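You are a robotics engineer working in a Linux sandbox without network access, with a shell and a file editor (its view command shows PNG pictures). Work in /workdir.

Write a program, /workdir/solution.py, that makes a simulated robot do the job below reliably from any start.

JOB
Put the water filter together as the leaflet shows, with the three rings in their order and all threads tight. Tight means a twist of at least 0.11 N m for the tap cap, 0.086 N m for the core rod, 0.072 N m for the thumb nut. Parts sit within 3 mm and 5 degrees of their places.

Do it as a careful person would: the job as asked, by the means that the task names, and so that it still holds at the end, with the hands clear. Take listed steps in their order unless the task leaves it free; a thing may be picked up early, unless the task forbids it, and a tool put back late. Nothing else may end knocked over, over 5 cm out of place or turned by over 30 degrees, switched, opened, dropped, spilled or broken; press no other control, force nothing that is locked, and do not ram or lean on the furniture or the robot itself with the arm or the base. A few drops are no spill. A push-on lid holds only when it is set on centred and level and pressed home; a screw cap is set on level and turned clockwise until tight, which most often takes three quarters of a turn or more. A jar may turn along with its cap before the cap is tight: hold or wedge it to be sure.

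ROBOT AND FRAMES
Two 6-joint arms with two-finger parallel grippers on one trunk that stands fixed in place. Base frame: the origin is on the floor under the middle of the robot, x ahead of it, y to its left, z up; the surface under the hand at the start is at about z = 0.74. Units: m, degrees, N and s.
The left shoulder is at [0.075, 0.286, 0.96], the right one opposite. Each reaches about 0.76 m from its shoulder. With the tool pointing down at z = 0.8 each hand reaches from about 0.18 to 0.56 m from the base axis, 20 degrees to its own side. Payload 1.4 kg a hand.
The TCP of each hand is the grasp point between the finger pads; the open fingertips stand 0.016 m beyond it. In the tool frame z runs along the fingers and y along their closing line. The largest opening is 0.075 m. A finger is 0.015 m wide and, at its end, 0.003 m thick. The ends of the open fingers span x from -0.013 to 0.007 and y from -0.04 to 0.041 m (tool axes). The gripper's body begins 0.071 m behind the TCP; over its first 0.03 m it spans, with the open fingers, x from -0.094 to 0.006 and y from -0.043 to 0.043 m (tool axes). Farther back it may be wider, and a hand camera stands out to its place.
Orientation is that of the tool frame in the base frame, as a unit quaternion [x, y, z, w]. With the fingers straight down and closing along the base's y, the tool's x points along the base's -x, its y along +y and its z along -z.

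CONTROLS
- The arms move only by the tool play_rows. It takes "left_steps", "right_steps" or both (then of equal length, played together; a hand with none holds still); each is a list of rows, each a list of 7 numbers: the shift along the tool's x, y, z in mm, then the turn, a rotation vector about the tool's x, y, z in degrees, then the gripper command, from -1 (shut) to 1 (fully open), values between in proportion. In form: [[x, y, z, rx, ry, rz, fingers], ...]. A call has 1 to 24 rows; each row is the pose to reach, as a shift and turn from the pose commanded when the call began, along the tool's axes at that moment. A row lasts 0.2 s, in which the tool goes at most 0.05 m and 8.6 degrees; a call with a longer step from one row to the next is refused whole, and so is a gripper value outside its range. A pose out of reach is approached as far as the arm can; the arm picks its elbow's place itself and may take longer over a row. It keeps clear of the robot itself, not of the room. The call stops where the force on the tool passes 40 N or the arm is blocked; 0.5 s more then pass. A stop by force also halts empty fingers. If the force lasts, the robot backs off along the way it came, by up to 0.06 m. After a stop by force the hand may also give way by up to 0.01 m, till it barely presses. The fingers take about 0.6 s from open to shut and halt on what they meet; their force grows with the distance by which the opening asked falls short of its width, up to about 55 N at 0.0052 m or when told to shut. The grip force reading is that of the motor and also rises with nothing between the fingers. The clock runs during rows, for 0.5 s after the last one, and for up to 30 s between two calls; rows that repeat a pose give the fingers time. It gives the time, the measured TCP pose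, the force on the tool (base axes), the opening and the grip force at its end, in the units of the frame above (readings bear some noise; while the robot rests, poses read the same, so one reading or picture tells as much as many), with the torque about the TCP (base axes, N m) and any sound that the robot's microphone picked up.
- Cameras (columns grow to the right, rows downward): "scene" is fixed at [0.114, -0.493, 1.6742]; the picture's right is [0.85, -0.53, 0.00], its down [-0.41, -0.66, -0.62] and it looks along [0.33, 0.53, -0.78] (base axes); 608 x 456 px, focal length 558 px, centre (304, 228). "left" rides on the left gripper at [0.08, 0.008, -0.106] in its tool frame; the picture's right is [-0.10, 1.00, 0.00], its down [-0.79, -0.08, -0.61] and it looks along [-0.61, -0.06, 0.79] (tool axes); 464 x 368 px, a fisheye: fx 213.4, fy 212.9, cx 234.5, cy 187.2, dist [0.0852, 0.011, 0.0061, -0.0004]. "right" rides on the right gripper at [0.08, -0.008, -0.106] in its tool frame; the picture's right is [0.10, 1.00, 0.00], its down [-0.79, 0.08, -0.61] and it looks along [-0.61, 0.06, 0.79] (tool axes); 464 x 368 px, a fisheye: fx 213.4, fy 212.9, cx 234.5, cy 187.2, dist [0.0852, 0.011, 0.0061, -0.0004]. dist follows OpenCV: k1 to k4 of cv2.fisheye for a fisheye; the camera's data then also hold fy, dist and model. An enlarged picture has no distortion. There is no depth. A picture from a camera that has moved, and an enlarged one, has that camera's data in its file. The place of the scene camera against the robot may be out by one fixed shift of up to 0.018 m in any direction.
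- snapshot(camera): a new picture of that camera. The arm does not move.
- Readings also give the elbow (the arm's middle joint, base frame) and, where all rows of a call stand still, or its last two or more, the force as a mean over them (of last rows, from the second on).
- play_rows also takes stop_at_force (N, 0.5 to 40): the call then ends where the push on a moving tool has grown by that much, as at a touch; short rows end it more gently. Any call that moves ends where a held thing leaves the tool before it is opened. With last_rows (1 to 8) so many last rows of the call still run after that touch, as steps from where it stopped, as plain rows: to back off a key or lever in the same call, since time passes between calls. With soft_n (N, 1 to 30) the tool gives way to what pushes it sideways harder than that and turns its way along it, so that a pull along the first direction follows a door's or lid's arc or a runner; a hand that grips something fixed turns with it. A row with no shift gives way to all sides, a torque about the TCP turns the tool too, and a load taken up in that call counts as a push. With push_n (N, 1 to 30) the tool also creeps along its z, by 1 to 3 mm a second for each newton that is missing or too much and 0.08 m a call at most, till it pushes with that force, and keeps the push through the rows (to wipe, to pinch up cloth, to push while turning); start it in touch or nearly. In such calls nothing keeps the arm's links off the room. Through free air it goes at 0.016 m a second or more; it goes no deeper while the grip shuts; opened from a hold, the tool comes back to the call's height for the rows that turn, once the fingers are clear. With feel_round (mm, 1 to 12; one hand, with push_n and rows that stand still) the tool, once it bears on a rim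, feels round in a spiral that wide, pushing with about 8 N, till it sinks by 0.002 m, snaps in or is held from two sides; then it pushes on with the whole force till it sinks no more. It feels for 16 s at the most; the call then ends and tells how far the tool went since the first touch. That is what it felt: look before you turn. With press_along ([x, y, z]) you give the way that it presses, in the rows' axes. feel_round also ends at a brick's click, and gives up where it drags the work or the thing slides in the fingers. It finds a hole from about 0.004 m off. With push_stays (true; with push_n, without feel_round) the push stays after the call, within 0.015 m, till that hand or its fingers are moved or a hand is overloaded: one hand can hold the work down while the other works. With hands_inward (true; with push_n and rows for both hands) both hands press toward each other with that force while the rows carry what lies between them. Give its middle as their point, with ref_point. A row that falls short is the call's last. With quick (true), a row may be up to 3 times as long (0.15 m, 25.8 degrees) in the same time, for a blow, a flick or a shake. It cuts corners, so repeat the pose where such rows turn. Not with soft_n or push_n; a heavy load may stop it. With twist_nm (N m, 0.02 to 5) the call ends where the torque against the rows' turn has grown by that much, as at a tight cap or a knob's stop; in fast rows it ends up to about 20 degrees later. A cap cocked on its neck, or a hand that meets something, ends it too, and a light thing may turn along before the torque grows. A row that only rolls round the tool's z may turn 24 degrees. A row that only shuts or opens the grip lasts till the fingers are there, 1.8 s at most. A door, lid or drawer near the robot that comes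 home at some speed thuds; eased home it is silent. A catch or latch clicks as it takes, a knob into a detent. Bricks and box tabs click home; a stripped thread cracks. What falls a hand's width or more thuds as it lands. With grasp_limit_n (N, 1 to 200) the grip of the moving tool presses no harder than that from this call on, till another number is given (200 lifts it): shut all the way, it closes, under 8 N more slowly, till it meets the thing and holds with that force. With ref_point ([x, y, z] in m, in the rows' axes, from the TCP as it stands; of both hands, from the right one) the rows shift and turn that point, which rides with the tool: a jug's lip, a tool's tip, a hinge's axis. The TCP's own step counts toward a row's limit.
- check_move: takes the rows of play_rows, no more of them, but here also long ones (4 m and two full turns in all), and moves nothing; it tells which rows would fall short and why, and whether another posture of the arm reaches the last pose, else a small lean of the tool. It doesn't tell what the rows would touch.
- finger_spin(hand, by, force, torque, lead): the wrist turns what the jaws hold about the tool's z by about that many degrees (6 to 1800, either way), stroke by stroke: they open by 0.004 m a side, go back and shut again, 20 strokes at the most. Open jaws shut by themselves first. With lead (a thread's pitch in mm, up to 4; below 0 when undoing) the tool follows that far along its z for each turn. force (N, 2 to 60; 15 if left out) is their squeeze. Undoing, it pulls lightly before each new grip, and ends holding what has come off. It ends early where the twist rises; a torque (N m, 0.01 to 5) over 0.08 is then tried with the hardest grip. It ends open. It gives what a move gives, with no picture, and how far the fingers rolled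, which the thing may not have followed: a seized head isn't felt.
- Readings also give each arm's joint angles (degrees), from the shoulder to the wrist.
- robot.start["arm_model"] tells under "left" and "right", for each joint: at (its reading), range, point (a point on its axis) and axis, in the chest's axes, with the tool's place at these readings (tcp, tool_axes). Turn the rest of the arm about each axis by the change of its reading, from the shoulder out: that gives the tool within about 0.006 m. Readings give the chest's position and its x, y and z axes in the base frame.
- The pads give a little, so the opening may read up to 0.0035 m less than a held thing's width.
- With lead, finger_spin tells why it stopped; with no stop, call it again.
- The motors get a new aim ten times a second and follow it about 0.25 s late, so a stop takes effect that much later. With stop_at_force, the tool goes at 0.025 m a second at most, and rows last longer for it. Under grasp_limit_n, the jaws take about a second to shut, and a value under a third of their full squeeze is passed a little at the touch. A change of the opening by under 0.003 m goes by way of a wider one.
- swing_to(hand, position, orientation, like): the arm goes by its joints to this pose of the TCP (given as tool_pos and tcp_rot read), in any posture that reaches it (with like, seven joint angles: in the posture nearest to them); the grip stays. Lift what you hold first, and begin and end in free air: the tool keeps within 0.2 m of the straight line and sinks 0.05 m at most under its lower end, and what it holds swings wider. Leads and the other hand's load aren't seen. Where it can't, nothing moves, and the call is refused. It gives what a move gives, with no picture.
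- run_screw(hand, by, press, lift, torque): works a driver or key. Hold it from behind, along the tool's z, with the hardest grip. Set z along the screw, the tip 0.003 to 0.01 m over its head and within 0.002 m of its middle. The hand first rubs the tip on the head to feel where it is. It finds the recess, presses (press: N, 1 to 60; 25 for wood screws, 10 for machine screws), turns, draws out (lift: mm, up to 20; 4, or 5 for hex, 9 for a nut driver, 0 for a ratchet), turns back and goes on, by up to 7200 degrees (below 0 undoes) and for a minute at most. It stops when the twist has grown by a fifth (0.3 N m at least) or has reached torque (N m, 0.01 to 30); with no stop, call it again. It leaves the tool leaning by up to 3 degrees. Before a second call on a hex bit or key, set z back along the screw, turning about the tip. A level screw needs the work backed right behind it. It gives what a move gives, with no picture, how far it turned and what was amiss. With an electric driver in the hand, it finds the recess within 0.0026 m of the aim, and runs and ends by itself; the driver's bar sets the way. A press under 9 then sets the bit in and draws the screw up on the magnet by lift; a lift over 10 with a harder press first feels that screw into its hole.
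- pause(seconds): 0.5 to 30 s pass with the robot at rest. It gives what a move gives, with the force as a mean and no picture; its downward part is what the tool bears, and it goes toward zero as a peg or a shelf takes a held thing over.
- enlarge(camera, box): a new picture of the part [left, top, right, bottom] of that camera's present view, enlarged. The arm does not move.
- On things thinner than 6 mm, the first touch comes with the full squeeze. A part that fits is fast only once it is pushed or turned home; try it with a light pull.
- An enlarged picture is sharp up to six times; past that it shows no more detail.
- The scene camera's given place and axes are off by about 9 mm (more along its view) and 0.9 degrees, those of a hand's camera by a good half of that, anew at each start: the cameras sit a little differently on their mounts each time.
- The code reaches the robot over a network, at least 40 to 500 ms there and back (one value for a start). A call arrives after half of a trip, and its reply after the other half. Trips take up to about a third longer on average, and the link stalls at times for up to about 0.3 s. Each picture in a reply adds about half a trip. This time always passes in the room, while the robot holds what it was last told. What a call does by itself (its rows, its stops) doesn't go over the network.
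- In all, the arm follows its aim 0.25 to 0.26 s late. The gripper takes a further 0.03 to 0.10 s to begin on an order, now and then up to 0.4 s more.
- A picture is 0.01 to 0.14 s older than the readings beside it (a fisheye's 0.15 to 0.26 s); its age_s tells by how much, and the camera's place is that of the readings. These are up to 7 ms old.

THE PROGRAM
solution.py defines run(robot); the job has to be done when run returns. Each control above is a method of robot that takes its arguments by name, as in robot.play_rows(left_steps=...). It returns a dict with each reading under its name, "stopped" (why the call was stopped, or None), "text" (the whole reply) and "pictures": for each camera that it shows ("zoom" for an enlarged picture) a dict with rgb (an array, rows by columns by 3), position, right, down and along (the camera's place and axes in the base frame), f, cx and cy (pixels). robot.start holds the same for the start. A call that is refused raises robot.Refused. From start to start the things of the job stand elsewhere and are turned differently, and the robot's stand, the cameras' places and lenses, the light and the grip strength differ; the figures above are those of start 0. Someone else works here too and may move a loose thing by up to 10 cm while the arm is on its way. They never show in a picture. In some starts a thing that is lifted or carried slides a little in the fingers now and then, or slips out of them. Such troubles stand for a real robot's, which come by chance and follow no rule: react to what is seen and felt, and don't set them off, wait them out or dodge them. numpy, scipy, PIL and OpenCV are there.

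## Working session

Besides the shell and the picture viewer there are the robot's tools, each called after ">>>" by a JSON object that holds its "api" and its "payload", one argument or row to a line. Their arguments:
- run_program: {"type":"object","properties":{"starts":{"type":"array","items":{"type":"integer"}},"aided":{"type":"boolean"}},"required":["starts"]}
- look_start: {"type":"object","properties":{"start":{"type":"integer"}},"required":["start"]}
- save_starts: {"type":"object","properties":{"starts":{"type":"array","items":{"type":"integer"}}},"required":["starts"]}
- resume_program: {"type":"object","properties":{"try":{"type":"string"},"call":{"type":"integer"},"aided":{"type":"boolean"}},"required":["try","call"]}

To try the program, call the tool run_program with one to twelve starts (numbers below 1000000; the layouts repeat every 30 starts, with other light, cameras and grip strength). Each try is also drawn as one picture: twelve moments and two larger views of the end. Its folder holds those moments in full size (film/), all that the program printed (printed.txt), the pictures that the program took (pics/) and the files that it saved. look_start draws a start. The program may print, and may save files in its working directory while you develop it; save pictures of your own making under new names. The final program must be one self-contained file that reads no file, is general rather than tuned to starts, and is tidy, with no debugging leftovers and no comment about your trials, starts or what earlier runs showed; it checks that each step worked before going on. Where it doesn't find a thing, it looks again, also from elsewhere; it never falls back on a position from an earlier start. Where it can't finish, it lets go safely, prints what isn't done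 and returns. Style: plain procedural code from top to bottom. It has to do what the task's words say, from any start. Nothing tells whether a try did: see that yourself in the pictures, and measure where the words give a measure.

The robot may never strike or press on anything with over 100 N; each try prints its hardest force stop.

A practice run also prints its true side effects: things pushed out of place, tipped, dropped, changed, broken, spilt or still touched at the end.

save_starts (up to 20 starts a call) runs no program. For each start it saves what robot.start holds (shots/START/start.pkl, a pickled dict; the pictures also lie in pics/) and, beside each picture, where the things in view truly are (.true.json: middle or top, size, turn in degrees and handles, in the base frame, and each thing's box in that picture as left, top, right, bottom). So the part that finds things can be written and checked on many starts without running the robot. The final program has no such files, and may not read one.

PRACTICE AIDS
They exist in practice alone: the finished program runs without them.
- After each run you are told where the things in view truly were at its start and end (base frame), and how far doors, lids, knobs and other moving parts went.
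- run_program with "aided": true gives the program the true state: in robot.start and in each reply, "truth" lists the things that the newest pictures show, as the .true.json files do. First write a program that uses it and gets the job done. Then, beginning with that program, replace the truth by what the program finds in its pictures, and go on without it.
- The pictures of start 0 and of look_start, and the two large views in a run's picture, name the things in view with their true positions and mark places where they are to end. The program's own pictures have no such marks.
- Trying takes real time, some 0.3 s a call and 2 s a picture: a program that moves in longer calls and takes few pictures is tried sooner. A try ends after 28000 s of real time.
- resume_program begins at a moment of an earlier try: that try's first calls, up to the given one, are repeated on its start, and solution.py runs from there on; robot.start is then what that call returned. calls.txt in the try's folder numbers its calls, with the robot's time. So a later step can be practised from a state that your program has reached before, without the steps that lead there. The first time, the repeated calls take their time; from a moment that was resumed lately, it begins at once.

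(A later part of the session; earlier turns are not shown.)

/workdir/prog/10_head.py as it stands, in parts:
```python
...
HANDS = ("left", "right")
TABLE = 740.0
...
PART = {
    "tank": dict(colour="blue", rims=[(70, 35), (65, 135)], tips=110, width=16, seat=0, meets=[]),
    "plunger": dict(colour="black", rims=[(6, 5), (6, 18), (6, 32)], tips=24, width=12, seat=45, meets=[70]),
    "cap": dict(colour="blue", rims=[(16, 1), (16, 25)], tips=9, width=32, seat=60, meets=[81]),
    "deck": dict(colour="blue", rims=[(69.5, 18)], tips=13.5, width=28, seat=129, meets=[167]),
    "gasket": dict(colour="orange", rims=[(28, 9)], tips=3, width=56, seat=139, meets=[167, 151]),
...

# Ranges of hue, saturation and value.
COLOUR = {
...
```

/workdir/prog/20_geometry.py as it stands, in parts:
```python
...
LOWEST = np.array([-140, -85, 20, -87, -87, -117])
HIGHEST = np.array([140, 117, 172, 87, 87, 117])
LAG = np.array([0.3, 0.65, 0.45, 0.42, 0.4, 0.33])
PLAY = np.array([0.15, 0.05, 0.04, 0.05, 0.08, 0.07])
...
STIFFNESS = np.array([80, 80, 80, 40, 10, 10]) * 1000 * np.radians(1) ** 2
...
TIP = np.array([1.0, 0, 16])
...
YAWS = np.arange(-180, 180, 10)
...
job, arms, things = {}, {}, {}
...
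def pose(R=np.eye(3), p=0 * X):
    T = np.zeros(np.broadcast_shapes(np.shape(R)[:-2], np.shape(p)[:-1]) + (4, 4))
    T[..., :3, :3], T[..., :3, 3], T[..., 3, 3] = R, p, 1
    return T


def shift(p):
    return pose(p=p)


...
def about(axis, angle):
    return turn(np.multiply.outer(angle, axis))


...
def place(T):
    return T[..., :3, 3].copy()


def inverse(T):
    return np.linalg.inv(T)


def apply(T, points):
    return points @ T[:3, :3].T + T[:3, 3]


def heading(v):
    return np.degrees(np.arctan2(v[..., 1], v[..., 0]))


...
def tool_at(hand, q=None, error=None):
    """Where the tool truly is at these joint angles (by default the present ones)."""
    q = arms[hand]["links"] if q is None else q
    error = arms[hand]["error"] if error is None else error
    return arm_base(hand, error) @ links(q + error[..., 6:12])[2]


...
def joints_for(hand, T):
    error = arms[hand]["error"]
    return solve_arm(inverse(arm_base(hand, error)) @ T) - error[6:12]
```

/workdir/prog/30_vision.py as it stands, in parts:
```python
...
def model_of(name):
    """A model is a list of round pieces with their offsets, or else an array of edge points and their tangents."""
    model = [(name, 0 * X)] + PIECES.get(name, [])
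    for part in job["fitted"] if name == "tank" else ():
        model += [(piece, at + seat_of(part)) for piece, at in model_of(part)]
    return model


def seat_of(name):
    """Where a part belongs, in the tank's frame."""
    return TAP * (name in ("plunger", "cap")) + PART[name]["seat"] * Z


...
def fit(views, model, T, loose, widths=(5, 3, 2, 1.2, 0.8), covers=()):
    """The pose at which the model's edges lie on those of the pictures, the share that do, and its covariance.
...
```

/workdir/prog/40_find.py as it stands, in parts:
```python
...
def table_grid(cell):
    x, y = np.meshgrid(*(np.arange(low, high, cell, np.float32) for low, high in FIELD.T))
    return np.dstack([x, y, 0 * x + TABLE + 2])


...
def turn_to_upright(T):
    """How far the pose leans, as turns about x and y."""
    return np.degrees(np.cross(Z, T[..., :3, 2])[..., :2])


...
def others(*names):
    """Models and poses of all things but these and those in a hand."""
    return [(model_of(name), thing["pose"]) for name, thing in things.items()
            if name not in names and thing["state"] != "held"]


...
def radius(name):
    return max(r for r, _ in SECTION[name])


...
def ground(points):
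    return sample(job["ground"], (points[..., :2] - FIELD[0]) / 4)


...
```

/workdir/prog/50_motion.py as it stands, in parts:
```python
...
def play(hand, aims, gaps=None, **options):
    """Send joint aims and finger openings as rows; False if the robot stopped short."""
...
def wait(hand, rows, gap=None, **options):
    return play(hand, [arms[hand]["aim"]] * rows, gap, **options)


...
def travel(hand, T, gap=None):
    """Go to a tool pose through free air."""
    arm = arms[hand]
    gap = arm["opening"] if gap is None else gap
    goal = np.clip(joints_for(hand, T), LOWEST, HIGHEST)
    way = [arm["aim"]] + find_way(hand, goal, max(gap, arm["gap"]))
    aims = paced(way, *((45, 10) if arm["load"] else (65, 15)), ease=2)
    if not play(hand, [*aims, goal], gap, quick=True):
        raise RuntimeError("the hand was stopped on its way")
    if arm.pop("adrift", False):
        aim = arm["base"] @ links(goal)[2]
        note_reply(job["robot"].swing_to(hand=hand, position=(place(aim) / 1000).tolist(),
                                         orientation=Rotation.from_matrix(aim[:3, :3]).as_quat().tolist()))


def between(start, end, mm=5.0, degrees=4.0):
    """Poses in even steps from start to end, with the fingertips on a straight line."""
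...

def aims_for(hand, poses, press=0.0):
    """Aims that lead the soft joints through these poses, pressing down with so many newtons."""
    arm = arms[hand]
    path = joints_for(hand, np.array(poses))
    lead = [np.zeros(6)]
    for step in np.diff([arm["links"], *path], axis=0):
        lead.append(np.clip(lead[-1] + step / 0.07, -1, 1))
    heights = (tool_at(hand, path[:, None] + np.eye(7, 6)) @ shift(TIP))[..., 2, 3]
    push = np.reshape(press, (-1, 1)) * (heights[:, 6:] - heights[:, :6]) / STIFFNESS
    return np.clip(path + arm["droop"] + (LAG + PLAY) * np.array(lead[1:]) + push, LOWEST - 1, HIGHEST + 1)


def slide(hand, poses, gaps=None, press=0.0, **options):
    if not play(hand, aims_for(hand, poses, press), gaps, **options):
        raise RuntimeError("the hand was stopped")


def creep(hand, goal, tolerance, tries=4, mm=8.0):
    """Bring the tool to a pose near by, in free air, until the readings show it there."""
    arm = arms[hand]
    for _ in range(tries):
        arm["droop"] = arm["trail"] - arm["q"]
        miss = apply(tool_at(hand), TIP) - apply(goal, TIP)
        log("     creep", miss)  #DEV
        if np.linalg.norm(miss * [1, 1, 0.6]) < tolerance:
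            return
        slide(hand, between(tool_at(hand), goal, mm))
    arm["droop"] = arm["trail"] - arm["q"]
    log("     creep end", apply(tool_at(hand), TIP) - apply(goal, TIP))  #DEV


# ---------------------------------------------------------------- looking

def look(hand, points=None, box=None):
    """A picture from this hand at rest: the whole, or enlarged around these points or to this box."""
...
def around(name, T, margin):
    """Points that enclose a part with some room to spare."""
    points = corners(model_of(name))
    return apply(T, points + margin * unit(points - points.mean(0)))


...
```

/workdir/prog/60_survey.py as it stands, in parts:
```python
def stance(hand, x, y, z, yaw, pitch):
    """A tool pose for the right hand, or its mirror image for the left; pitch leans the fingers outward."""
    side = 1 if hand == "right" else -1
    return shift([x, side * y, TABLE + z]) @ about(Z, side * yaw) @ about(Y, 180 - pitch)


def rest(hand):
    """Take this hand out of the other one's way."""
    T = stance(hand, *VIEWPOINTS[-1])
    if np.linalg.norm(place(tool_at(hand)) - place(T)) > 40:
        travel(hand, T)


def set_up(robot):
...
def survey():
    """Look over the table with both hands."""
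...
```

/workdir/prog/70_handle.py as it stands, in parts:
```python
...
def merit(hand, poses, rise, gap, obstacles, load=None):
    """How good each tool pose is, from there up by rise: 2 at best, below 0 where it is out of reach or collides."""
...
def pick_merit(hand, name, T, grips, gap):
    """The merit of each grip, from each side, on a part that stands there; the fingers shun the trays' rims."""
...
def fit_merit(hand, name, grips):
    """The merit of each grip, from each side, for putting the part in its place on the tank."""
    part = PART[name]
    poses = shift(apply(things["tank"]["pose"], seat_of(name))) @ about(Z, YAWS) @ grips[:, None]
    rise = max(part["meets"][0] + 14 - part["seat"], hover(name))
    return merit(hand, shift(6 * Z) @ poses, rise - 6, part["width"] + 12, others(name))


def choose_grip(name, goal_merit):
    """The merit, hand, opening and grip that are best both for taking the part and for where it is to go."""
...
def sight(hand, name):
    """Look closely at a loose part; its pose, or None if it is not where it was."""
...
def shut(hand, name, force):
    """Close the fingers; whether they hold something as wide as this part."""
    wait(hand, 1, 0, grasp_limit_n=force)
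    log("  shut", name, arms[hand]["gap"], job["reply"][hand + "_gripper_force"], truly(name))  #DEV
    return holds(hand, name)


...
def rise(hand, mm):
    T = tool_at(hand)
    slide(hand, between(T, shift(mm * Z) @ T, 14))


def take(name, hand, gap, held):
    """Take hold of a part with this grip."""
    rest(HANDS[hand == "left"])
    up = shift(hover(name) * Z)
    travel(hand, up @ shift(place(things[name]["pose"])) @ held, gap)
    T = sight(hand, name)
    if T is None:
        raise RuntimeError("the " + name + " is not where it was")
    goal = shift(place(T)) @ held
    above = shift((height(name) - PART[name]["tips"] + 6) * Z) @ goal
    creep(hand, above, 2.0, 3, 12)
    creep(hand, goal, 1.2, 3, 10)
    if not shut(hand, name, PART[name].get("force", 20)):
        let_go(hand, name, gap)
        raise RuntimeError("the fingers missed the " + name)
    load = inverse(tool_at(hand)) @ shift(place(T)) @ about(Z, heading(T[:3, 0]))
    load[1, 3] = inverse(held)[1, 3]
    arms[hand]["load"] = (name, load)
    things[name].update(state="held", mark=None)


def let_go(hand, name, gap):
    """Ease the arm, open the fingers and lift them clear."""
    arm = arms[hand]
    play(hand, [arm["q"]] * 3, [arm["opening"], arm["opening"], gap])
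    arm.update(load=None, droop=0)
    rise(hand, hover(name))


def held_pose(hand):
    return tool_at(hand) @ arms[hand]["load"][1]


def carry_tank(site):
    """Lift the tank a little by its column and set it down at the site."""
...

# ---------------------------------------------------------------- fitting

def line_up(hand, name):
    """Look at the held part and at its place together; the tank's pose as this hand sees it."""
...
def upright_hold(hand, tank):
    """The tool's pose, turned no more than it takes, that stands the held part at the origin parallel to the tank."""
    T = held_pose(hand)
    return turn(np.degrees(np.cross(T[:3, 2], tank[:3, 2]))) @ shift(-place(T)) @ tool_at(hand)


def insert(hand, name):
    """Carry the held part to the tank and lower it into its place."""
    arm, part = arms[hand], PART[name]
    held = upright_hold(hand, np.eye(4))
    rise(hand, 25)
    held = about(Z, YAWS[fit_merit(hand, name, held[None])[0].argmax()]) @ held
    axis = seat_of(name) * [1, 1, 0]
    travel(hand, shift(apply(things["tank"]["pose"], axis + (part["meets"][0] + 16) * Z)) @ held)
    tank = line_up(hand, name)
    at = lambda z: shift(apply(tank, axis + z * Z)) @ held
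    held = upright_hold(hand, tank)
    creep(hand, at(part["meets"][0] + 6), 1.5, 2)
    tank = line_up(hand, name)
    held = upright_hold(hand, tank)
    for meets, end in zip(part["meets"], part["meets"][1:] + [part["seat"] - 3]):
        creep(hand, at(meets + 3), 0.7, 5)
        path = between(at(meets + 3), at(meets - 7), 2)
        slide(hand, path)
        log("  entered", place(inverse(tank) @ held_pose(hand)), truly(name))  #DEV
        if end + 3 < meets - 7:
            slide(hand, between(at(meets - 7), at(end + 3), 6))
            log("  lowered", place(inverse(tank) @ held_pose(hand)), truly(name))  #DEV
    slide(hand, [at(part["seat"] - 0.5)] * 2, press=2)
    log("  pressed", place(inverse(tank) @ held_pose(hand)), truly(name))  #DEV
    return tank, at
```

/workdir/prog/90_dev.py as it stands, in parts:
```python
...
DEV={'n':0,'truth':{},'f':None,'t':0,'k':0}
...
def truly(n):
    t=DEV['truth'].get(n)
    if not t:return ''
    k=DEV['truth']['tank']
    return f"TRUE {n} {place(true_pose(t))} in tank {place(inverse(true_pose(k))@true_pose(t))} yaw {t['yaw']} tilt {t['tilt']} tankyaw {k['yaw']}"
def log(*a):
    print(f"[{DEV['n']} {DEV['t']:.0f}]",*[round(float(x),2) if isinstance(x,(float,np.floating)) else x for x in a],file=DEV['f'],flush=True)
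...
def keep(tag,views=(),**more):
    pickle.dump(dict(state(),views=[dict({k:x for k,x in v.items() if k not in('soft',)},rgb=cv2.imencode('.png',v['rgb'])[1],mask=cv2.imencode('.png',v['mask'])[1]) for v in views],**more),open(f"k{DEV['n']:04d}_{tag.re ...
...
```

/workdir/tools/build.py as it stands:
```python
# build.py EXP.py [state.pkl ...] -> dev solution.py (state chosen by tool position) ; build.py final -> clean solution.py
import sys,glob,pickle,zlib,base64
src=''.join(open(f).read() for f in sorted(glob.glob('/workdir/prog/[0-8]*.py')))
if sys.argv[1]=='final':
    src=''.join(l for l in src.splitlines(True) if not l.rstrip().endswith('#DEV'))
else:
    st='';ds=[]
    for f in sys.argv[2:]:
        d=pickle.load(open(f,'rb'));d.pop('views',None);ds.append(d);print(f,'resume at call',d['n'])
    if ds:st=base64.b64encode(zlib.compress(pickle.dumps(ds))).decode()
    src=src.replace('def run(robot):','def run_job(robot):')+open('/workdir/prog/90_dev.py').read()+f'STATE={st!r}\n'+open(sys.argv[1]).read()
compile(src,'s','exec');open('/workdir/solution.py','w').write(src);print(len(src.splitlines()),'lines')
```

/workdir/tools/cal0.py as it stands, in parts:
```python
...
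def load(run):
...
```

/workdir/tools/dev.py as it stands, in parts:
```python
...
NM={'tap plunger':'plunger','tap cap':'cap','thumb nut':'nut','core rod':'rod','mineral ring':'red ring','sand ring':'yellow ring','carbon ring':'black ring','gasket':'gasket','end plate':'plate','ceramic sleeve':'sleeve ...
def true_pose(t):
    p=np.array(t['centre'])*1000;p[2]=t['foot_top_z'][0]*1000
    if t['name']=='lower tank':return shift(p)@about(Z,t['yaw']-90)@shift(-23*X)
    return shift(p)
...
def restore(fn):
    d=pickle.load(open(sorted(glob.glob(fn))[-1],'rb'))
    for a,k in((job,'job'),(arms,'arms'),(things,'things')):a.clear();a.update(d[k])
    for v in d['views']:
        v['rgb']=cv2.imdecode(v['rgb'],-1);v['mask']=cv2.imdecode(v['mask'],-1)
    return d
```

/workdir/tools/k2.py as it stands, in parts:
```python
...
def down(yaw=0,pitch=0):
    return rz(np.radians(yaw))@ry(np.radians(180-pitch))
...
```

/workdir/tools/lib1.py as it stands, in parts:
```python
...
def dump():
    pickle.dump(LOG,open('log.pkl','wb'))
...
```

```bash
cd /workdir && cat runs/013_start12/out.txt | cut -c1-250
```

```text
[201 263] free [-2.1 -1.6  1.6] yaw 36.42 j6 0.47 [0.08, -0.04, 0.06] [-1.7, -3.0, 2.2] 57.3 cap [272. -55. 804.] in tank [107.2  -0.8  64. ] yaw -115.0 tilt 0 tankyaw -43.0
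[203 264] free [-2.3 -1.2  1.8] yaw 30.72 j6 0.67 [0.11, 0.06, 0.07] [-1.3, -4.2, 2.6] 57.2 cap [272. -55. 804.] in tank [107.2  -0.8  64. ] yaw -120.0 tilt 0 tankyaw -43.0
[205 266] free [-2.5 -1.   1.7] yaw 24.6 j6 0.55 [-0.07, 0.2, 0.06] [0.6, -0.5, 1.9] 57.0 cap [272. -55. 804.] in tank [107.2  -0.8  64. ] yaw -127.0 tilt 0 tankyaw -43.0
[207 267] free [-2.6 -1.1  1.5] yaw 18.92 j6 0.79 [-0.22, 0.04, 0.11] [-2.3, -3.3, 2.2] 56.9 cap [272. -55. 804.] in tank [107.2  -0.8  64. ] yaw -132.0 tilt 0 tankyaw -43.0
[209 269] free [-2.3 -1.1  1.4] yaw 13.16 j6 1.03 [-0.26, -0.02, 0.09] [-1.6, -2.0, 0.4] 56.9 cap [272. -56. 804.] in tank [107.9  -0.1  64. ] yaw -138.0 tilt 0 tankyaw -43.0
[211 271] free [-2.8 -0.6  1.4] yaw 7.06 j6 0.8 [-0.21, 0.04, 0.14] [-1.4, -3.4, 1.5] 57.1 cap [272. -56. 804.] in tank [107.9  -0.1  64. ] yaw -144.0 tilt 0 tankyaw -43.0
[213 272] free [-2.3 -1.5  1.2] yaw 1.1 j6 0.98 [-0.18, -0.05, 0.05] [-2.3, -2.6, 2.1] 56.4 cap [272. -56. 804.] in tank [107.9  -0.1  64. ] yaw -150.0 tilt 0 tankyaw -43.0
[215 274] free [-2.6  1.4  1.1] yaw -4.44 j6 1.12 [-0.2, 0.14, 0.08] [-2.0, -2.7, 2.0] 57.0 cap [271. -53. 804.] in tank [107.9   0.   64. ] yaw -156.0 tilt 0 tankyaw -45.0
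[217 275] free [-2.6  0.6  1.1] yaw -10.54 j6 1.13 [-0.24, 0.05, 0.07] [-2.2, -2.2, 1.9] 56.7 cap [272. -54. 804.] in tank [107.2   0.7  64. ] yaw -162.0 tilt 0 tankyaw -44.0
[222 282] free [ 1.2  0.7 -0.5] yaw 100.31 j6 0.54 [-0.21, 0.22, 0.09] [4.3, 2.6, 0.1] 57.3 cap [272. -52. 804.] in tank [107.9   0.   64. ] yaw 179.0 tilt 0 tankyaw -45.0
[224 284] free [ 1.6  9.3 -0.5] yaw 81.86 j6 1.27 [-0.24, 0.15, 0.3] [3.1, 4.1, -1.0] 57.0 cap [271. -43. 804.] in tank [108.    0.1  66. ] yaw 161.0 tilt 2 tankyaw -62.0
[226 285] free [ 0.8  8.2 -0.3] yaw 75.64 j6 1.22 [-0.21, 0.21, 0.25] [1.1, 3.0, -1.0] 57.0 cap [271. -44. 804.] in tank [107.9  -0.9  65. ] yaw 155.0 tilt 2 tankyaw -68.0
[228 287] free [ 1.6 10.8  0.2] yaw 70.11 j6 1.65 [-0.12, 0.28, 0.28] [4.3, 3.3, -0.4] 57.1 cap [272. -42. 804.] in tank [107.5   0.7  66. ] yaw 149.0 tilt 2 tankyaw -74.0
[230 288] free [ 1.2 12.6  0.7] yaw 64.09 j6 1.54 [-0.11, 0.22, 0.32] [3.0, 4.4, 0.1] 57.6 cap [272. -40. 804.] in tank [107.3  -1.1  65. ] yaw 143.0 tilt 2 tankyaw -79.0
[232 290] free [ 1.7 13.9  0.8] yaw 58.28 j6 1.68 [-0.09, 0.21, 0.32] [3.7, 2.9, -1.6] 56.9 cap [273. -39. 805.] in tank [107.4  -0.8  66. ] yaw 137.0 tilt 2 tankyaw -84.0
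[232 290] real 154.08 cpu 0.68
```

```bash
cd /workdir
cat > exp/creep1.py <<'E'
def experiment(robot):
    set_up(robot);rng=np.random.default_rng(int(abs(robot.start['left_tool_pos'][0])*1e4));hand='right';arm=arms[hand];D=[]
    rest('left')
    for P in ((280,-150,230,40,21),(340,-200,260,20,21),(500,-300,200,0,28),(300,-350,150,10,21))*2:
        goal=shift(rng.normal(size=3)*10)@stance(hand,*P)
        travel(hand,shift(rng.normal(size=3)*3+12*Z)@goal);wait(hand,1)
        g=joints_for(hand,goal);lead=(arm['aim']-arm['trail'])/LAG;slack=.8*LAG+PLAY;off=arm['aim']-arm['links'];E=[]
        for k in range(5):
            droop=off-lead*slack;q0=arm['links'];a0=arm['aim'];m0=arm['q']
            new=np.clip(lead+(g-q0)/.07,-1,1)
            play(hand,[q0+(g-q0)*s+droop+slack*new for s in((.5,1) if k==0 else(1,))])
            o2=arm['aim']-arm['links']
            slack=np.where(new*lead<-.9,np.clip(np.abs(o2-off)/2,.3*LAG,1.5*LAG+PLAY),slack);lead=new;off=o2
            D.append((k,g,a0,m0,arm['aim'],arm['q']));E.append(place(tool_at(hand))-place(goal))
        log(*E,slack*10)
    pickle.dump(D,open('d.pkl','wb'))
E
python tools/build.py exp/creep1.py
```

```text
1263 lines
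```

>>> {"api": "run_program", "payload": {
  "starts": [12,7],
  "aided": true
}}

```text
start 12: the program ran to its end; ended at 63 s after 57 calls; force stops 0; side effects: none; picture: runs/014_start12/film.png
truly, at the start (base frame, m): lower tank middle [0.472, 0.038, 0.823], turned -94.0 degrees; tap plunger middle [0.22, 0.055, 0.758], turned -9.0 degrees; filter deck middle [0.31, 0.217, 0.755], turned -90.0 degrees; gasket middle [0.327, -0.293, 0.748], turned 139.0 degrees; mineral ring middle [0.419, -0.267, 0.754], turned 177.0 degrees; sand ring middle [0.275, 0.057, 0.75], turned 88.0 degrees; carbon ring middle [0.271, -0.116, 0.754], turned 62.0 degrees; ceramic sleeve middle [0.521, -0.372, 0.772], turned 96.0 degrees; end plate middle [0.262, 0.348, 0.748], turned 139.0 degrees; upper tank middle [0.46, 0.373, 0.803], turned -90.0 degrees; filter lid middle [0.46, 0.217, 0.762], turned -90.0 degrees; tap cap middle [0.484, -0.21, 0.757], turned 159.0 degrees; core rod middle [0.485, -0.283, 0.787], turned 90.0 degrees; thumb nut middle [0.562, -0.254, 0.75], turned 11.0 degrees; grey tray middle [0.385, -0.205, 0.746], turned -90.0 degrees; green tray middle [0.385, 0.295, 0.746], turned -90.0 degrees
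truly, at the end (base frame, m): lower tank middle [0.472, 0.038, 0.823], turned -94.0 degrees; tap plunger middle [0.22, 0.055, 0.758], turned -9.0 degrees; filter deck middle [0.31, 0.217, 0.755], turned -90.0 degrees; gasket middle [0.327, -0.293, 0.748], turned 139.0 degrees; mineral ring middle [0.419, -0.267, 0.754], turned 177.0 degrees; sand ring middle [0.275, 0.057, 0.75], turned 88.0 degrees; carbon ring middle [0.271, -0.116, 0.754], turned 62.0 degrees; ceramic sleeve middle [0.521, -0.372, 0.772], turned 96.0 degrees; end plate middle [0.262, 0.348, 0.748], turned 139.0 degrees; upper tank middle [0.46, 0.373, 0.803], turned -90.0 degrees; filter lid middle [0.46, 0.217, 0.762], turned -90.0 degrees; tap cap middle [0.484, -0.21, 0.757], turned 159.0 degrees; core rod middle [0.485, -0.283, 0.787], turned 90.0 degrees; thumb nut middle [0.562, -0.254, 0.75], turned 11.0 degrees; grey tray middle [0.385, -0.205, 0.746], turned -90.0 degrees; green tray middle [0.385, 0.295, 0.746], turned -90.0 degrees

start 7: the program ran to its end; ended at 59 s after 56 calls; force stops 0; side effects: none; picture: runs/014_start7/film.png
truly, at the start (base frame, m): lower tank middle [0.533, -0.028, 0.823], turned -98.0 degrees; tap plunger middle [0.399, -0.208, 0.762], turned -76.0 degrees; filter deck middle [0.41, 0.167, 0.755], turned -90.0 degrees; gasket middle [0.383, -0.307, 0.748], turned -111.0 degrees; mineral ring middle [0.473, -0.255, 0.754], turned -90.0 degrees; sand ring middle [0.355, -0.453, 0.75], turned 76.0 degrees; carbon ring middle [0.7, -0.299, 0.75], turned 80.0 degrees; ceramic sleeve middle [0.366, -0.038, 0.772], turned 120.0 degrees; end plate middle [0.426, 0.315, 0.748], turned -157.0 degrees; upper tank middle [0.572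, 0.318, 0.803], turned -177.0 degrees; filter lid middle [0.56, 0.167, 0.762], turned -90.0 degrees; tap cap middle [0.562, -0.16, 0.757], turned -6.0 degrees; core rod middle [0.585, -0.333, 0.787], turned 90.0 degrees; thumb nut middle [0.482, -0.359, 0.754], turned -153.0 degrees; grey tray middle [0.485, -0.255, 0.746], turned -90.0 degrees; green tray middle [0.485, 0.245, 0.746], turned -90.0 degrees
truly, at the end (base frame, m): lower tank middle [0.533, -0.028, 0.823], turned -98.0 degrees; tap plunger middle [0.399, -0.208, 0.762], turned -76.0 degrees; filter deck middle [0.41, 0.167, 0.755], turned -90.0 degrees; gasket middle [0.383, -0.307, 0.748], turned -111.0 degrees; mineral ring middle [0.473, -0.255, 0.754], turned -90.0 degrees; sand ring middle [0.355, -0.453, 0.75], turned 76.0 degrees; carbon ring middle [0.7, -0.299, 0.75], turned 80.0 degrees; ceramic sleeve middle [0.366, -0.038, 0.772], turned 120.0 degrees; end plate middle [0.426, 0.315, 0.748], turned -157.0 degrees; upper tank middle [0.572, 0.318, 0.803], turned -177.0 degrees; filter lid middle [0.56, 0.167, 0.762], turned -90.0 degrees; tap cap middle [0.562, -0.16, 0.757], turned -6.0 degrees; core rod middle [0.585, -0.333, 0.787], turned 90.0 degrees; thumb nut middle [0.482, -0.359, 0.754], turned -153.0 degrees; grey tray middle [0.485, -0.255, 0.746], turned -90.0 degrees; green tray middle [0.485, 0.245, 0.746], turned -90.0 degrees
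```

```bash
cd /workdir && cat runs/014_start*/out.txt | cut -c1-250; cat > tmp/a.py <<'E'
import pickle,numpy as np,cv2
im=np.full((700,1200,3),255,np.uint8)
for s,col in((12,(255,0,0)),(7,(0,0,255))):
    D=pickle.load(open(f'runs/014_start{s}/d.pkl','rb'))
    for k,g,a0,m0,a,m in D:
        for j in range(6):
            cx,cy=200+400*(j%3),175+350*(j//3)
            cv2.circle(im,(int(cx+np.clip((m-m0)[j]*150,-190,190)),int(cy-(a-m)[j]*130)),2,col,-1)
            cv2.line(im,(cx-150,cy),(cx+150,cy),(0,0,0));cv2.line(im,(cx,cy-130),(cx,cy+130),(0,0,0))
cv2.imwrite('tmp/m.png',im)
E
python tmp/a.py
```

```text
[8 10] [-1.1 -0.1 -0.6] [-0.8 -0.5 -1.6] [ 0.1 -0.8 -1.3] [-0.1 -0.3  1.4] [-0.7  0.4 -0.1] [4.3 4.6 5.1 3.9 4.  3.3]
[15 17] [0.5 0.9 1.8] [ 0.2  0.3 -1.2] [-1.4 -0.4 -1.4] [1.  0.3 2.7] [-0.1 -0.2 -1.1] [3.9 5.8 5.3 3.8 4.  3.3]
[22 25] [ 3.  -0.5  3.2] [ 0.5  0.3 -3.5] [-0.5 -0.3  0.7] [-0.  -0.4  1.9] [-1.1 -0.  -0.6] [3.9 7.5 6.5 2.6 4.  2.2]
[29 33] [-6.5 -0.5 -2.3] [-2.5 -1.  -2.8] [ 0.9 -0.1  1.5] [0.9 1.1 1.2] [ 0.6 -0.5  0.5] [4.5 5.6 5.2 4.8 2.4 3.9]
[36 40] [0.2 0.6 2.8] [ 0.  -0.1 -0. ] [-0.6  0.   0.8] [-0.1  0.6 -0. ] [ 0.8 -1.3  0. ] [3.9 5.5 7.2 6.7 4.5 2.9]
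[43 48] [ 1.2 -0.4  1.2] [ 0.1 -0.7 -0.9] [-0.9  0.6 -1. ] [-0.2  0.8  0.7] [ 0.2 -1.3 -0.5] [4.4 5.7 5.6 3.9 4.  2.8]
[50 55] [0.3 0.2 1.1] [ 0.4 -0.5 -0.7] [-0.4 -0.2 -1.1] [-0.4  1.8 -0.5] [0.4 1.  0.4] [4.3 5.7 6.1 3.9 3.2 1.5]
[57 63] [-2.3  0.8 -0.6] [-0.7  0.5 -1.3] [ 0.  -0.6  1. ] [ 0.5 -1.   0.8] [0.2 0.5 0.2] [4.3 4.8 4.  6.3 3.4 2. ]
[57 63] real 148.27 cpu 0.56
[7 7] [ 0.5 -0.2  1. ] [ 0.   0.2 -0.6] [-1.3 -0.6 -2.2] [1.  0.2 1.1] [0.5 1.  1.1] [3.9 6.1 4.  4.1 4.9 4. ]
[14 14] [0.8 0.4 1.7] [0.4 0.1 0.7] [-1.4  0.4 -1.3] [-0.7  0.  -0.8] [ 2.6 -1.8  1.3] [4.4 6.5 5.8 4.  2.5 2.7]
[21 22] [-0.6 -0.8  0.1] [ 1.  -0.5 -0.3] [ 0.3  0.6 -0.2] [ 0.9  0.3 -0. ] [1.1 0.3 1.1] [3.9 6.5 4.  3.9 4.  2.9]
[28 29] [-0.3 -0.   0.8] [-1.4 -0.  -2.1] [-2.7  1.  -2.2] [1.  0.3 0.7] [-0.3 -0.7 -0. ] [4.8 5.2 6.3 4.1 3.3 3.3]
[35 37] [ 2.1 -0.7  3.1] [-0.3  0.5 -1.8] [-1.1  1.  -0.8] [-0.1 -0.3  3.3] [0.4 0.1 1.8] [4.6 6.6 6.4 4.8 3.3 2.6]
[42 44] [1.8 0.4 2.8] [-0.2  0.1 -1.4] [ 0.4  0.2 -0.1] [-0.8 -0.5  1.3] [-0.4  0.3 -1.8] [4.1 7.9 7.2 6.8 3.6 2.9]
[49 51] [ 1.8 -1.3  2.2] [-0.4  0.5 -1.6] [ 0.5  0.6 -0.8] [-0.   0.3 -0.9] [ 0.5 -0.   3.6] [3.6 6.5 7.1 5.4 4.  2.3]
[56 58] [-0.7 -1.4 -0.8] [-1.9  0.2 -3.9] [ 0.9 -0.   1.7] [0.7 0.1 1.6] [-0.2 -0.7 -1.5] [4.3 6.6 5.6 4.3 4.  3.1]
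[56 58] real 131.64 cpu 0.52
```

View /workdir/tmp/m.png

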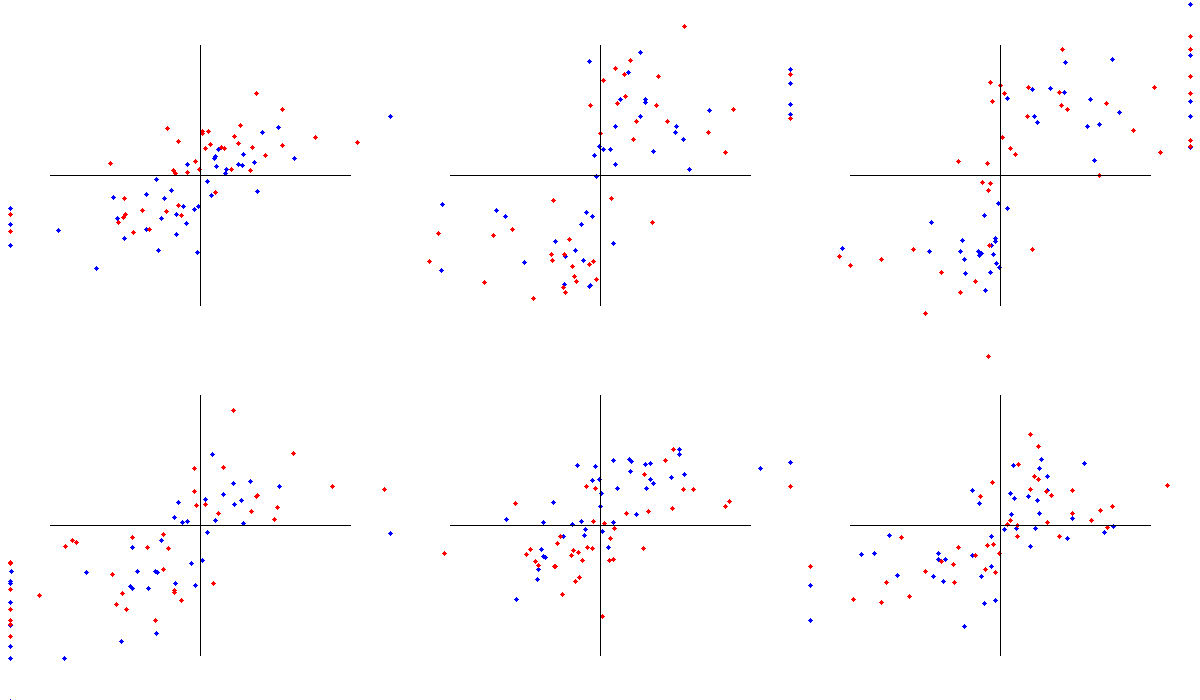

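```bash
cd /workdir && python - <<'E'
s=open('prog/50_motion.py').read()
a=s.index('def aims_for');b=s.index('# ---------------------------------------------------------------- looking')
s=s[:a]+'''def aims_for(hand, poses, press=0.0):
    """Aims that lead the soft joints through these poses, pressing down with so many newtons."""
    arm = arms[hand]
    path = joints_for(hand, np.array(poses))
    lead = [(arm["aim"] - arm["trail"]) / LAG]
    for step in np.diff([arm["links"], *path], axis=0):
        lead.append(np.clip(0.7 * lead[-1] + step / 0.1, -1, 1))
    heights = (tool_at(hand, path[:, None] + np.eye(7, 6)) @ shift(TIP))[..., 2, 3]
    push = np.reshape(press, (-1, 1)) * (heights[:, 6:] - heights[:, :6]) / STIFFNESS
    return np.clip(path + arm["droop"] + (LAG + PLAY) * np.array(lead[1:]) + push, LOWEST - 1, HIGHEST + 1)


def slide(hand, poses, gaps=None, press=0.0):
    if not play(hand, aims_for(hand, poses, press), gaps, quick=True):
        raise RuntimeError("the hand was stopped")


def creep(hand, goal, tolerance, tries=4):
    """Bring the tool to a pose near by, in free air, until the readings show it there."""
    arm = arms[hand]
    for left in range(tries, -1, -1):
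        arm["droop"] = 0.4 * arm["droop"] + 0.6 * (arm["trail"] - arm["q"])
        miss = apply(tool_at(hand), TIP) - apply(goal, TIP)
        trace = [*trace, miss] if left < tries else [miss]  #DEV
        if left == 0 or np.linalg.norm(miss * [1, 1, 0.5]) < tolerance:
            log("     creep", *trace)  #DEV
            return
        slide(hand, between(tool_at(hand), goal, 10))


'''+s[b:]
s=s.replace('''orientation=Rotation.from_matrix(aim[:3, :3]).as_quat().tolist()))''','''orientation=Rotation.from_matrix(aim[:3, :3]).as_quat().tolist(),
                                         like=job["reply"][hand + "_joint angles"]))''')
open('prog/50_motion.py','w').write(s)

s=open('prog/20_geometry.py').read()
s=s.replace("LAG = np.array([0.3, 0.65, 0.45, 0.42, 0.4, 0.33])","LAG = np.array([0.28, 0.55, 0.5, 0.35, 0.33, 0.3])")
open('prog/20_geometry.py','w').write(s)

s=open('prog/10_head.py').read()
s=s.replace("tips=24, width=12, seat=45,","tips=26, width=12, seat=46,").replace("seat=60, meets=[81]","seat=64, meets=[82]")
s=s.replace('''# Ranges of hue''','''# The threads: the twist that is tight (N m), the pitch, and the turn from the first touch to the stop.
THREAD = {"cap": (0.11, 2.0, 730), "rod": (0.086, 1.25, 730), "nut": (0.072, 1.25, 730)}

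# Ranges of hue''')
open('prog/10_head.py','w').write(s)

s=open('prog/70_handle.py').read()
s=s.replace("creep(hand, above, 2.0, 3, 12)","creep(hand, above, 3.0, 3)").replace("creep(hand, goal, 1.2, 3, 10)","creep(hand, goal, 1.5, 3)")
a=s.index('# ---------------------------------------------------------------- fitting')
open('prog/80_fit.py','w').write('\n\n'+s[a:s.index('def insert')]+'''def insert(hand, name):
    """Carry the held part to the tank and lower it into its place, or onto its thread."""
    part = PART[name]
    held = upright_hold(hand, np.eye(4))
    rise(hand, 25)
    held = about(Z, YAWS[fit_merit(hand, name, held[None])[0].argmax()]) @ held
    axis = seat_of(name) * [1, 1, 0]
    travel(hand, shift(apply(things["tank"]["pose"], axis + (part["meets"][0] + 16) * Z)) @ held)
    tank = line_up(hand, name)
    at = lambda z: shift(apply(tank, axis + z * Z)) @ held
    held = upright_hold(hand, tank)
    creep(hand, at(part["meets"][0] + 5), 2, 2)
    tank = line_up(hand, name)
    held = upright_hold(hand, tank)
    level = lambda: place(inverse(tank) @ held_pose(hand))[2]
    bottom = part["seat"] + (THREAD[name][1] * THREAD[name][2] / 360 if name in THREAD else 0)
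    for meets, end in zip(part["meets"], [z + 4 for z in part["meets"][1:]] + [bottom - 1]):
        creep(hand, at(meets + 4), 1.2, 4)
        inside = max(meets - 8, end)
        slide(hand, between(at(meets + 4), at(inside), 3))
        log("  entered", place(inverse(tank) @ held_pose(hand)), truly(name))  #DEV
        if level() < inside + 4 and end < inside:
            slide(hand, between(at(inside), at(end), 6))
            log("  lowered", place(inverse(tank) @ held_pose(hand)), truly(name))  #DEV
        for wide in (2, 3.5, 5):
            if level() < end + 3.5:
                break
            angles, z = np.arange(16) * 67, level()
            circle = about(Z, angles)[:, :3, 0] * wide * np.sin(np.linspace(0.4, np.pi, 16))[:, None]
            slide(hand, shift(circle) @ at(z - 2), press=1.0)
            if level() < z - 2:
                slide(hand, between(at(level()), at(end), 6))
            log("  wiggled", wide, place(inverse(tank) @ held_pose(hand)), truly(name))  #DEV
        if level() > end + 5:
            keep("stuck " + name, [look(hand), look(hand, around(name, held_pose(hand), 20))])  #DEV
            raise RuntimeError("the " + name + " does not go into its place")
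    slide(hand, [at(bottom - 1)] * 2, press=2)
    log("  pressed", place(inverse(tank) @ held_pose(hand)), truly(name))  #DEV
    job["seen"] = tank  #DEV
    keep("in " + name)  #DEV
    return tank


def see_tank(hand, covers=()):
    """The tank's pose as this hand sees it."""
    view = look(hand)
    tank, score, cov = fit([view], model_of("tank"), things["tank"]["pose"], (10, 1, 8), covers=[*covers, *others("tank")])
    log("  see tank", place(tank) - place(things["tank"]["pose"]), turn_to_upright(tank), heading(tank[:3, 0]), score)  #DEV
    things["tank"].update(pose=shift([*place(tank)[:2], TABLE]) @ about(Z, heading(tank[:3, 0])), mark=None)
    return tank


def stroke_ends(hand, name, T):
    """How far the hand can turn clockwise and anticlockwise round the part that it holds with this pose."""
    centre = shift(apply(things["tank"]["pose"], seat_of(name)))
    free = merit(hand, centre @ about(Z, YAWS) @ inverse(centre) @ T, 0, PART[name]["width"] + 12, others(name)) > 0.9
    ends = []
    for way in (-1, 1):
        run = np.cumprod([*free[len(YAWS) // 2 + way::way], 0])
        ends.append(10 * way * min(run.sum(), 9))
    return ends


def screw(hand, name, tank):
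    """Turn the held part clockwise, stroke by stroke, until it is tight."""
    arm, part = arms[hand], PART[name]
    tight, pitch, length = THREAD[name]
    held = upright_hold(hand, tank)
    low, high = stroke_ends(hand, name, tool_at(hand))
    centre, angle, turned, stops = place(held_pose(hand)), 0, 0, 0
    log("  strokes", low, high)  #DEV
    at = lambda angles: shift(centre) @ about(Z, angles) @ held
    while stops < 2:
        if turned > length + 1500:
            raise RuntimeError("the " + name + " does not get tight")
        if angle < low + 15:
            play(hand, [arm["q"]], part["width"] + 12)
            slide(hand, at(np.linspace(angle, high, int((high - angle) / 20) + 2)[1:]))
            tank = see_tank(hand, [(model_of(name), shift(centre))])
            centre, angle = apply(tank, seat_of(name) + max(length - turned, 0) / 360 * pitch * Z), high
            creep(hand, at(high), 2, 3)
            if not shut(hand, name, 30):
                raise RuntimeError("the " + name + " has left its thread")
        near = length - turned < 75
        end = max(low, angle - (40 if near else length - turned - 60))
        angles = np.linspace(angle, end, int((angle - end) / (4 if near else 16)) + 2)[1:]
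        poses = shift(np.outer(angles - angle, Z) * pitch / 360) @ at(angles)
        options = {"twist_nm": tight + 0.05} if near else {"quick": True}
        ran = play(hand, aims_for(hand, poses, 2 if turned < 100 else 0.5), **options)
        now = heading((tool_at(hand) @ inverse(held))[:3, 0])
        turned, angle = turned + angle - now, now
        stops = 0 if ran else stops + 1
        log("  stroke", turned, ran, job["reply"][hand + "_ft_torque"], place(tool_at(hand) @ inverse(held)) - centre, truly(name))  #DEV
        keep("stroke " + name)  #DEV


def put_on(name):
    """Take a part and fit it."""
    value, hand, gap, held = choose_grip(name, fit_merit)
    if value < 2.5:
        park(name, [])
        value, hand, gap, held = choose_grip(name, fit_merit)
    take(name, hand, gap, held)
    tank = insert(hand, name)
    if name in THREAD:
        screw(hand, name, tank)
    job["fitted"].append(name)
    del things[name]
    let_go(hand, name, PART[name]["width"] + 12)
    tank = see_tank(hand)
    keep("done " + name, [look(hand), look(hand, around(name, tank @ shift(seat_of(name)), 20))], tank=tank)  #DEV
    log("DONE", truly(name))  #DEV
''')
s=s[:a].rstrip()+'''


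def free_spot(name, hand, keep_out):
    """The handiest place on bare table for this hand to set a part down."""
    grid = table_grid(10)
    room = ground(grid) + 15
    for model, T in others(name) + keep_out:
        for piece, at in model:
            room = np.minimum(room, np.linalg.norm((grid - apply(T, at))[..., :2], axis=2) - radius(piece))
    reach = np.linalg.norm((grid - place(arms[hand]["base"]))[..., :2], axis=2)
    cost = (np.linalg.norm(grid - place(things[name]["pose"]), axis=2) / 4 + np.maximum(np.abs(reach - 370) - 70, 0)
            + np.maximum(280 - grid[..., 0], 0) + 20 * np.maximum(radius(name) + 35 - room, 0))
    return shift([*grid.reshape(-1, 3)[cost.argmin(), :2], TABLE])


def set_down(hand, name, spot):
    """Stand the held part on the table."""
    held, gap = upright_hold(hand, spot), PART[name]["width"] + 14
    rise(hand, 25)
    goal = spot @ about(Z, YAWS[pick_merit(hand, name, spot, held[None], gap)[0].argmax()]) @ held
    travel(hand, shift(22 * Z) @ goal)
    creep(hand, shift(10 * Z) @ goal, 3, 1)
    slide(hand, between(shift(10 * Z) @ goal, shift(-3 * Z) @ goal, 4))
    things[name].update(pose=shift([*place(held_pose(hand))[:2], TABLE]), state="loose")
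    let_go(hand, name, gap)
    if sight(hand, name) is None:
        raise RuntimeError("the " + name + " does not stand where it was set down")


def park(name, keep_out):
    """Move a part to a free place that is easy to reach."""
    places = {hand: free_spot(name, hand, keep_out) for hand in HANDS}
    gap = PART[name]["width"] + 14
    value, hand, *how = choose_grip(name, lambda hand, _, grips: pick_merit(hand, name, places[hand], grips, gap))
    if value < 0:
        raise RuntimeError("the " + name + " is out of reach")
    log("  park", name, hand, place(places[hand]))  #DEV
    take(name, hand, *how)
    set_down(hand, name, places[hand])


def tank_way(site):
    """The room that the tank needs on its way to the site."""
    return [(model_of("tank"), T) for T in between(things["tank"]["pose"], site, 15, 8)]


def in_the_way(site):
    """The loose parts that have to make room before the tank can go to the site."""
    found = []
    for name, thing in things.items():
        spare = [np.linalg.norm((place(thing["pose"]) - apply(T, at))[:2]) - radius(piece) - radius(name)
                 for model, T in tank_way(site) for piece, at in model]
        if name != "tank" and (min(spare) < 18 or spare[-1] < 35):
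            found.append(name)
    return found


def choose_site():
    """Where the tank is best worked on: on bare table near both arms, with its tap towards the right one."""
    grid = table_grid(10)
    far = np.max([np.linalg.norm((grid - place(arm["base"]))[..., :2], axis=2) for arm in arms.values()], 0)
    cost = (np.maximum(far, 420) + 3 * np.maximum(100 - ground(grid), 0) + 20 * np.maximum(85 - ground(grid), 0)
            + 2 * np.maximum(340 - grid[..., 0], 0)).ravel()
    sites = []
    for k in np.argsort(cost)[:30]:
        at = np.r_[grid.reshape(-1, 3)[k, :2], TABLE]
        site = shift(at) @ about(Z, heading(place(arms["right"]["base"]) - at))
        sites.append((cost[k] + 25 * len(in_the_way(site)), site))
    return min(sites, key=lambda pair: pair[0])[1]


def place_tank():
    """Bring the tank to where both hands can reach its top."""
    site = choose_site()
    log("site", place(site), in_the_way(site))  #DEV
    for name in in_the_way(site):
        park(name, tank_way(site))
    carry_tank(site)
'''
open('prog/70_handle.py','w').write(s)
E
cat > exp/full1.py <<'E'
def experiment(robot):
    if not job:
        set_up(robot);survey();keep('mapped')
        log([(n,place(things[n]['pose'])-place(true_pose(DEV['truth'][n])) if n in things else 'MISSING') for n in PART])
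        place_tank();keep('carried');log(truly('tank'))
    for name in list(PART)[1+len(job['fitted']):]:
        put_on(name)
    for h in HANDS:rest(h)
E
cat > tools/t_plan.py <<'E'
# planner check on the true layouts, without motion
from dev import *
import dev
restore('runs/009_start12/k*mapped.pkl')
def layout(s):
    TT={}
    for f in glob.glob(f'shots/{s}/pics/*.true.json'):
        for t in json.load(open(f))['things']:TT[t['name']]=t
    things.clear();job['fitted']=[]
    for n,t in TT.items():
        if n in NM:things[NM[n]]=dict(pose=true_pose(t),state='loose',mark=None)
    g=table_grid(4);bare=np.ones(g.shape[:2],np.uint8)
    TT.setdefault('grey tray',dict(centre=[.48,-.156,0],size=[.25,.3]))
    for n in('green tray','grey tray'):
        c=np.array(TT[n]['centre'])*1000;z=np.array(TT[n]['size'])*500
        bare[(abs(g[...,0]-c[0])<z[1]+2)&(abs(g[...,1]-c[1])<z[0]+2)]=0
    k=place(things['tank']['pose']);bare[(g[...,0]>k[0]+170)&(abs(g[...,1]-k[1])<210)]=0;bare[g[...,0]<185]=0;bare[abs(g[...,1])>620]=0
    job["ground"] = 4 * (cv2.distanceTransform(bare, cv2.DIST_L2, 5) - cv2.distanceTransform(1 - bare, cv2.DIST_L2, 5))
if __name__=='__main__':
  for s in map(int,sys.argv[1:]):
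    layout(s);L=[];dev.log=lambda *a:L.append(a);t=time.time()
    site=choose_site();bl=in_the_way(site);print(s,place(site)[:2],round(time.time()-t,1),end=' ')
    def parked(n,ko):
        P={h:free_spot(n,h,ko) for h in HANDS};v,h,*_=choose_grip(n,lambda h,_,g:pick_merit(h,n,P[h],g,PART[n]['width']+14));things[n]['pose']=P[h];print('PARK',n,h[0],round(v,1),place(P[h])[:2],end=' ')
    for n in bl:parked(n,tank_way(site))
    def stop(*a):raise StopIteration
    dev.take=stop
    try:carry_tank(site)
    except StopIteration:print('tank',round(L[-1][1],1),L[-1][2][0],*L[-1][4:],end='; ')
    except RuntimeError as e:print(e)
    things['tank']['pose']=site
    for n in list(PART)[1:]:
        v,h,gap,g=choose_grip(n,fit_merit)
        if v<2.5:parked(n,[]);v,h,gap,g=choose_grip(n,fit_merit)
        if v<3.9:print(n,h[0],round(v,1),*L[-1][-4:-2],end='; ')
        if n in THREAD:
            g=about(Z,YAWS[fit_merit(h,n,g[None])[0].argmax()])@g;e=stroke_ends(h,n,shift(apply(site,seat_of(n)))@g)
            if e[1]-e[0]<160:print(n,'stroke',*e,end='; ')
        job['fitted'].append(n);del things[n]
    print()
E
python tools/build.py exp/full1.py; (python tools/t_plan.py $(seq 0 9) > tmp/a.txt 2>&1 &  python tools/t_plan.py $(seq 10 19) > tmp/b.txt 2>&1; wait); cat tmp/a.txt tmp/b.txt
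```

```text
1423 lines
0 [340.  20.] 0.1 PARK plunger r 4.4 [260. 100.] tank 4.0 r 21 20; nut stroke -70 60; 
1 [340. -20.] 0.1 PARK sleeve l 4.4 [320. 460.] tank 4.0 r 21 20; gasket r 3.7 -5 10; nut stroke -80 70; 
2 [340.  70.] 0.1 PARK plunger l 4.4 [320. 190.] PARK nut l 4.4 [280. -80.] tank 4.0 r 35 20; rod stroke -70 80; red ring l 3.5 21 0; nut stroke -60 60; 
3 [340.  20.] 0.1 PARK yellow ring r 4.4 [230.  90.] tank 4.0 r 28 20; red ring l 3.6 28 -90; nut stroke -70 60; 
4 [340. -20.] 0.1 PARK cap r 4.4 [220. -50.] tank 4.0 r 21 20; nut stroke -80 70; 
5 [360. -30.] 0.2 tank 3.8 l 28 20; PARK black ring r -7.7 [230. -50.] nut stroke -70 70; 
6 [340. -20.] 0.1 PARK black ring r 4.4 [230.  50.] tank 4.0 r 28 10; nut stroke -80 70; 
7 [340. -20.] 0.1 PARK sleeve l 4.4 [280. 110.] tank 4.0 r 35 10; nut stroke -80 70; 
8 [340. -20.] 0.1 PARK red ring r 4.4 [240.  70.] tank 4.0 r 21 10; nut stroke -80 70; 
9 [ 340. -120.] 0.1 PARK cap l 4.4 [240. -40.] tank 4.0 r 21 10; 
10 [340. -10.] 0.1 tank 4.0 r 13 20; plunger r 3.8 -5 100; nut stroke -80 70; 
11 [390.  30.] 0.1 tank 4.0 r 21 20; rod stroke -80 70; nut stroke -60 50; 
12 [390.  20.] 0.1 tank 4.0 r 28 20; rod stroke -80 70; plate l 3.9 21 90; nut stroke -70 50; 
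13 [340. -20.] 0.2 tank 3.9 r 13 110; nut stroke -80 70; 
14 [340. -20.] 0.1 PARK red ring r 4.4 [240.  70.] tank 4.0 r 28 20; nut stroke -80 70; 
15 [340. -70.] 0.1 PARK gasket r 4.4 [ 300. -480.] tank 4.0 r 21 10; red ring r 3.2 -5 0; 
16 [340.  20.] 0.1 PARK plunger r 4.4 [ 310. -100.] PARK red ring r 4.4 [ 290. -160.] tank 4.0 r 35 20; nut stroke -70 70; 
17 [340. -70.] 0.1 PARK sleeve r 4.4 [230.  10.] tank 4.0 r 21 10; cap r 3.9 21 90; 
18 [340. -70.] 0.1 tank 4.0 r 13 20; plunger r 3.9 28 90; 
19 [350.  70.] 0.1 tank 4.0 r 35 20; cap l 3.4 5 -110; cap stroke -90 40; rod stroke -70 70; nut stroke -60 60; 
```

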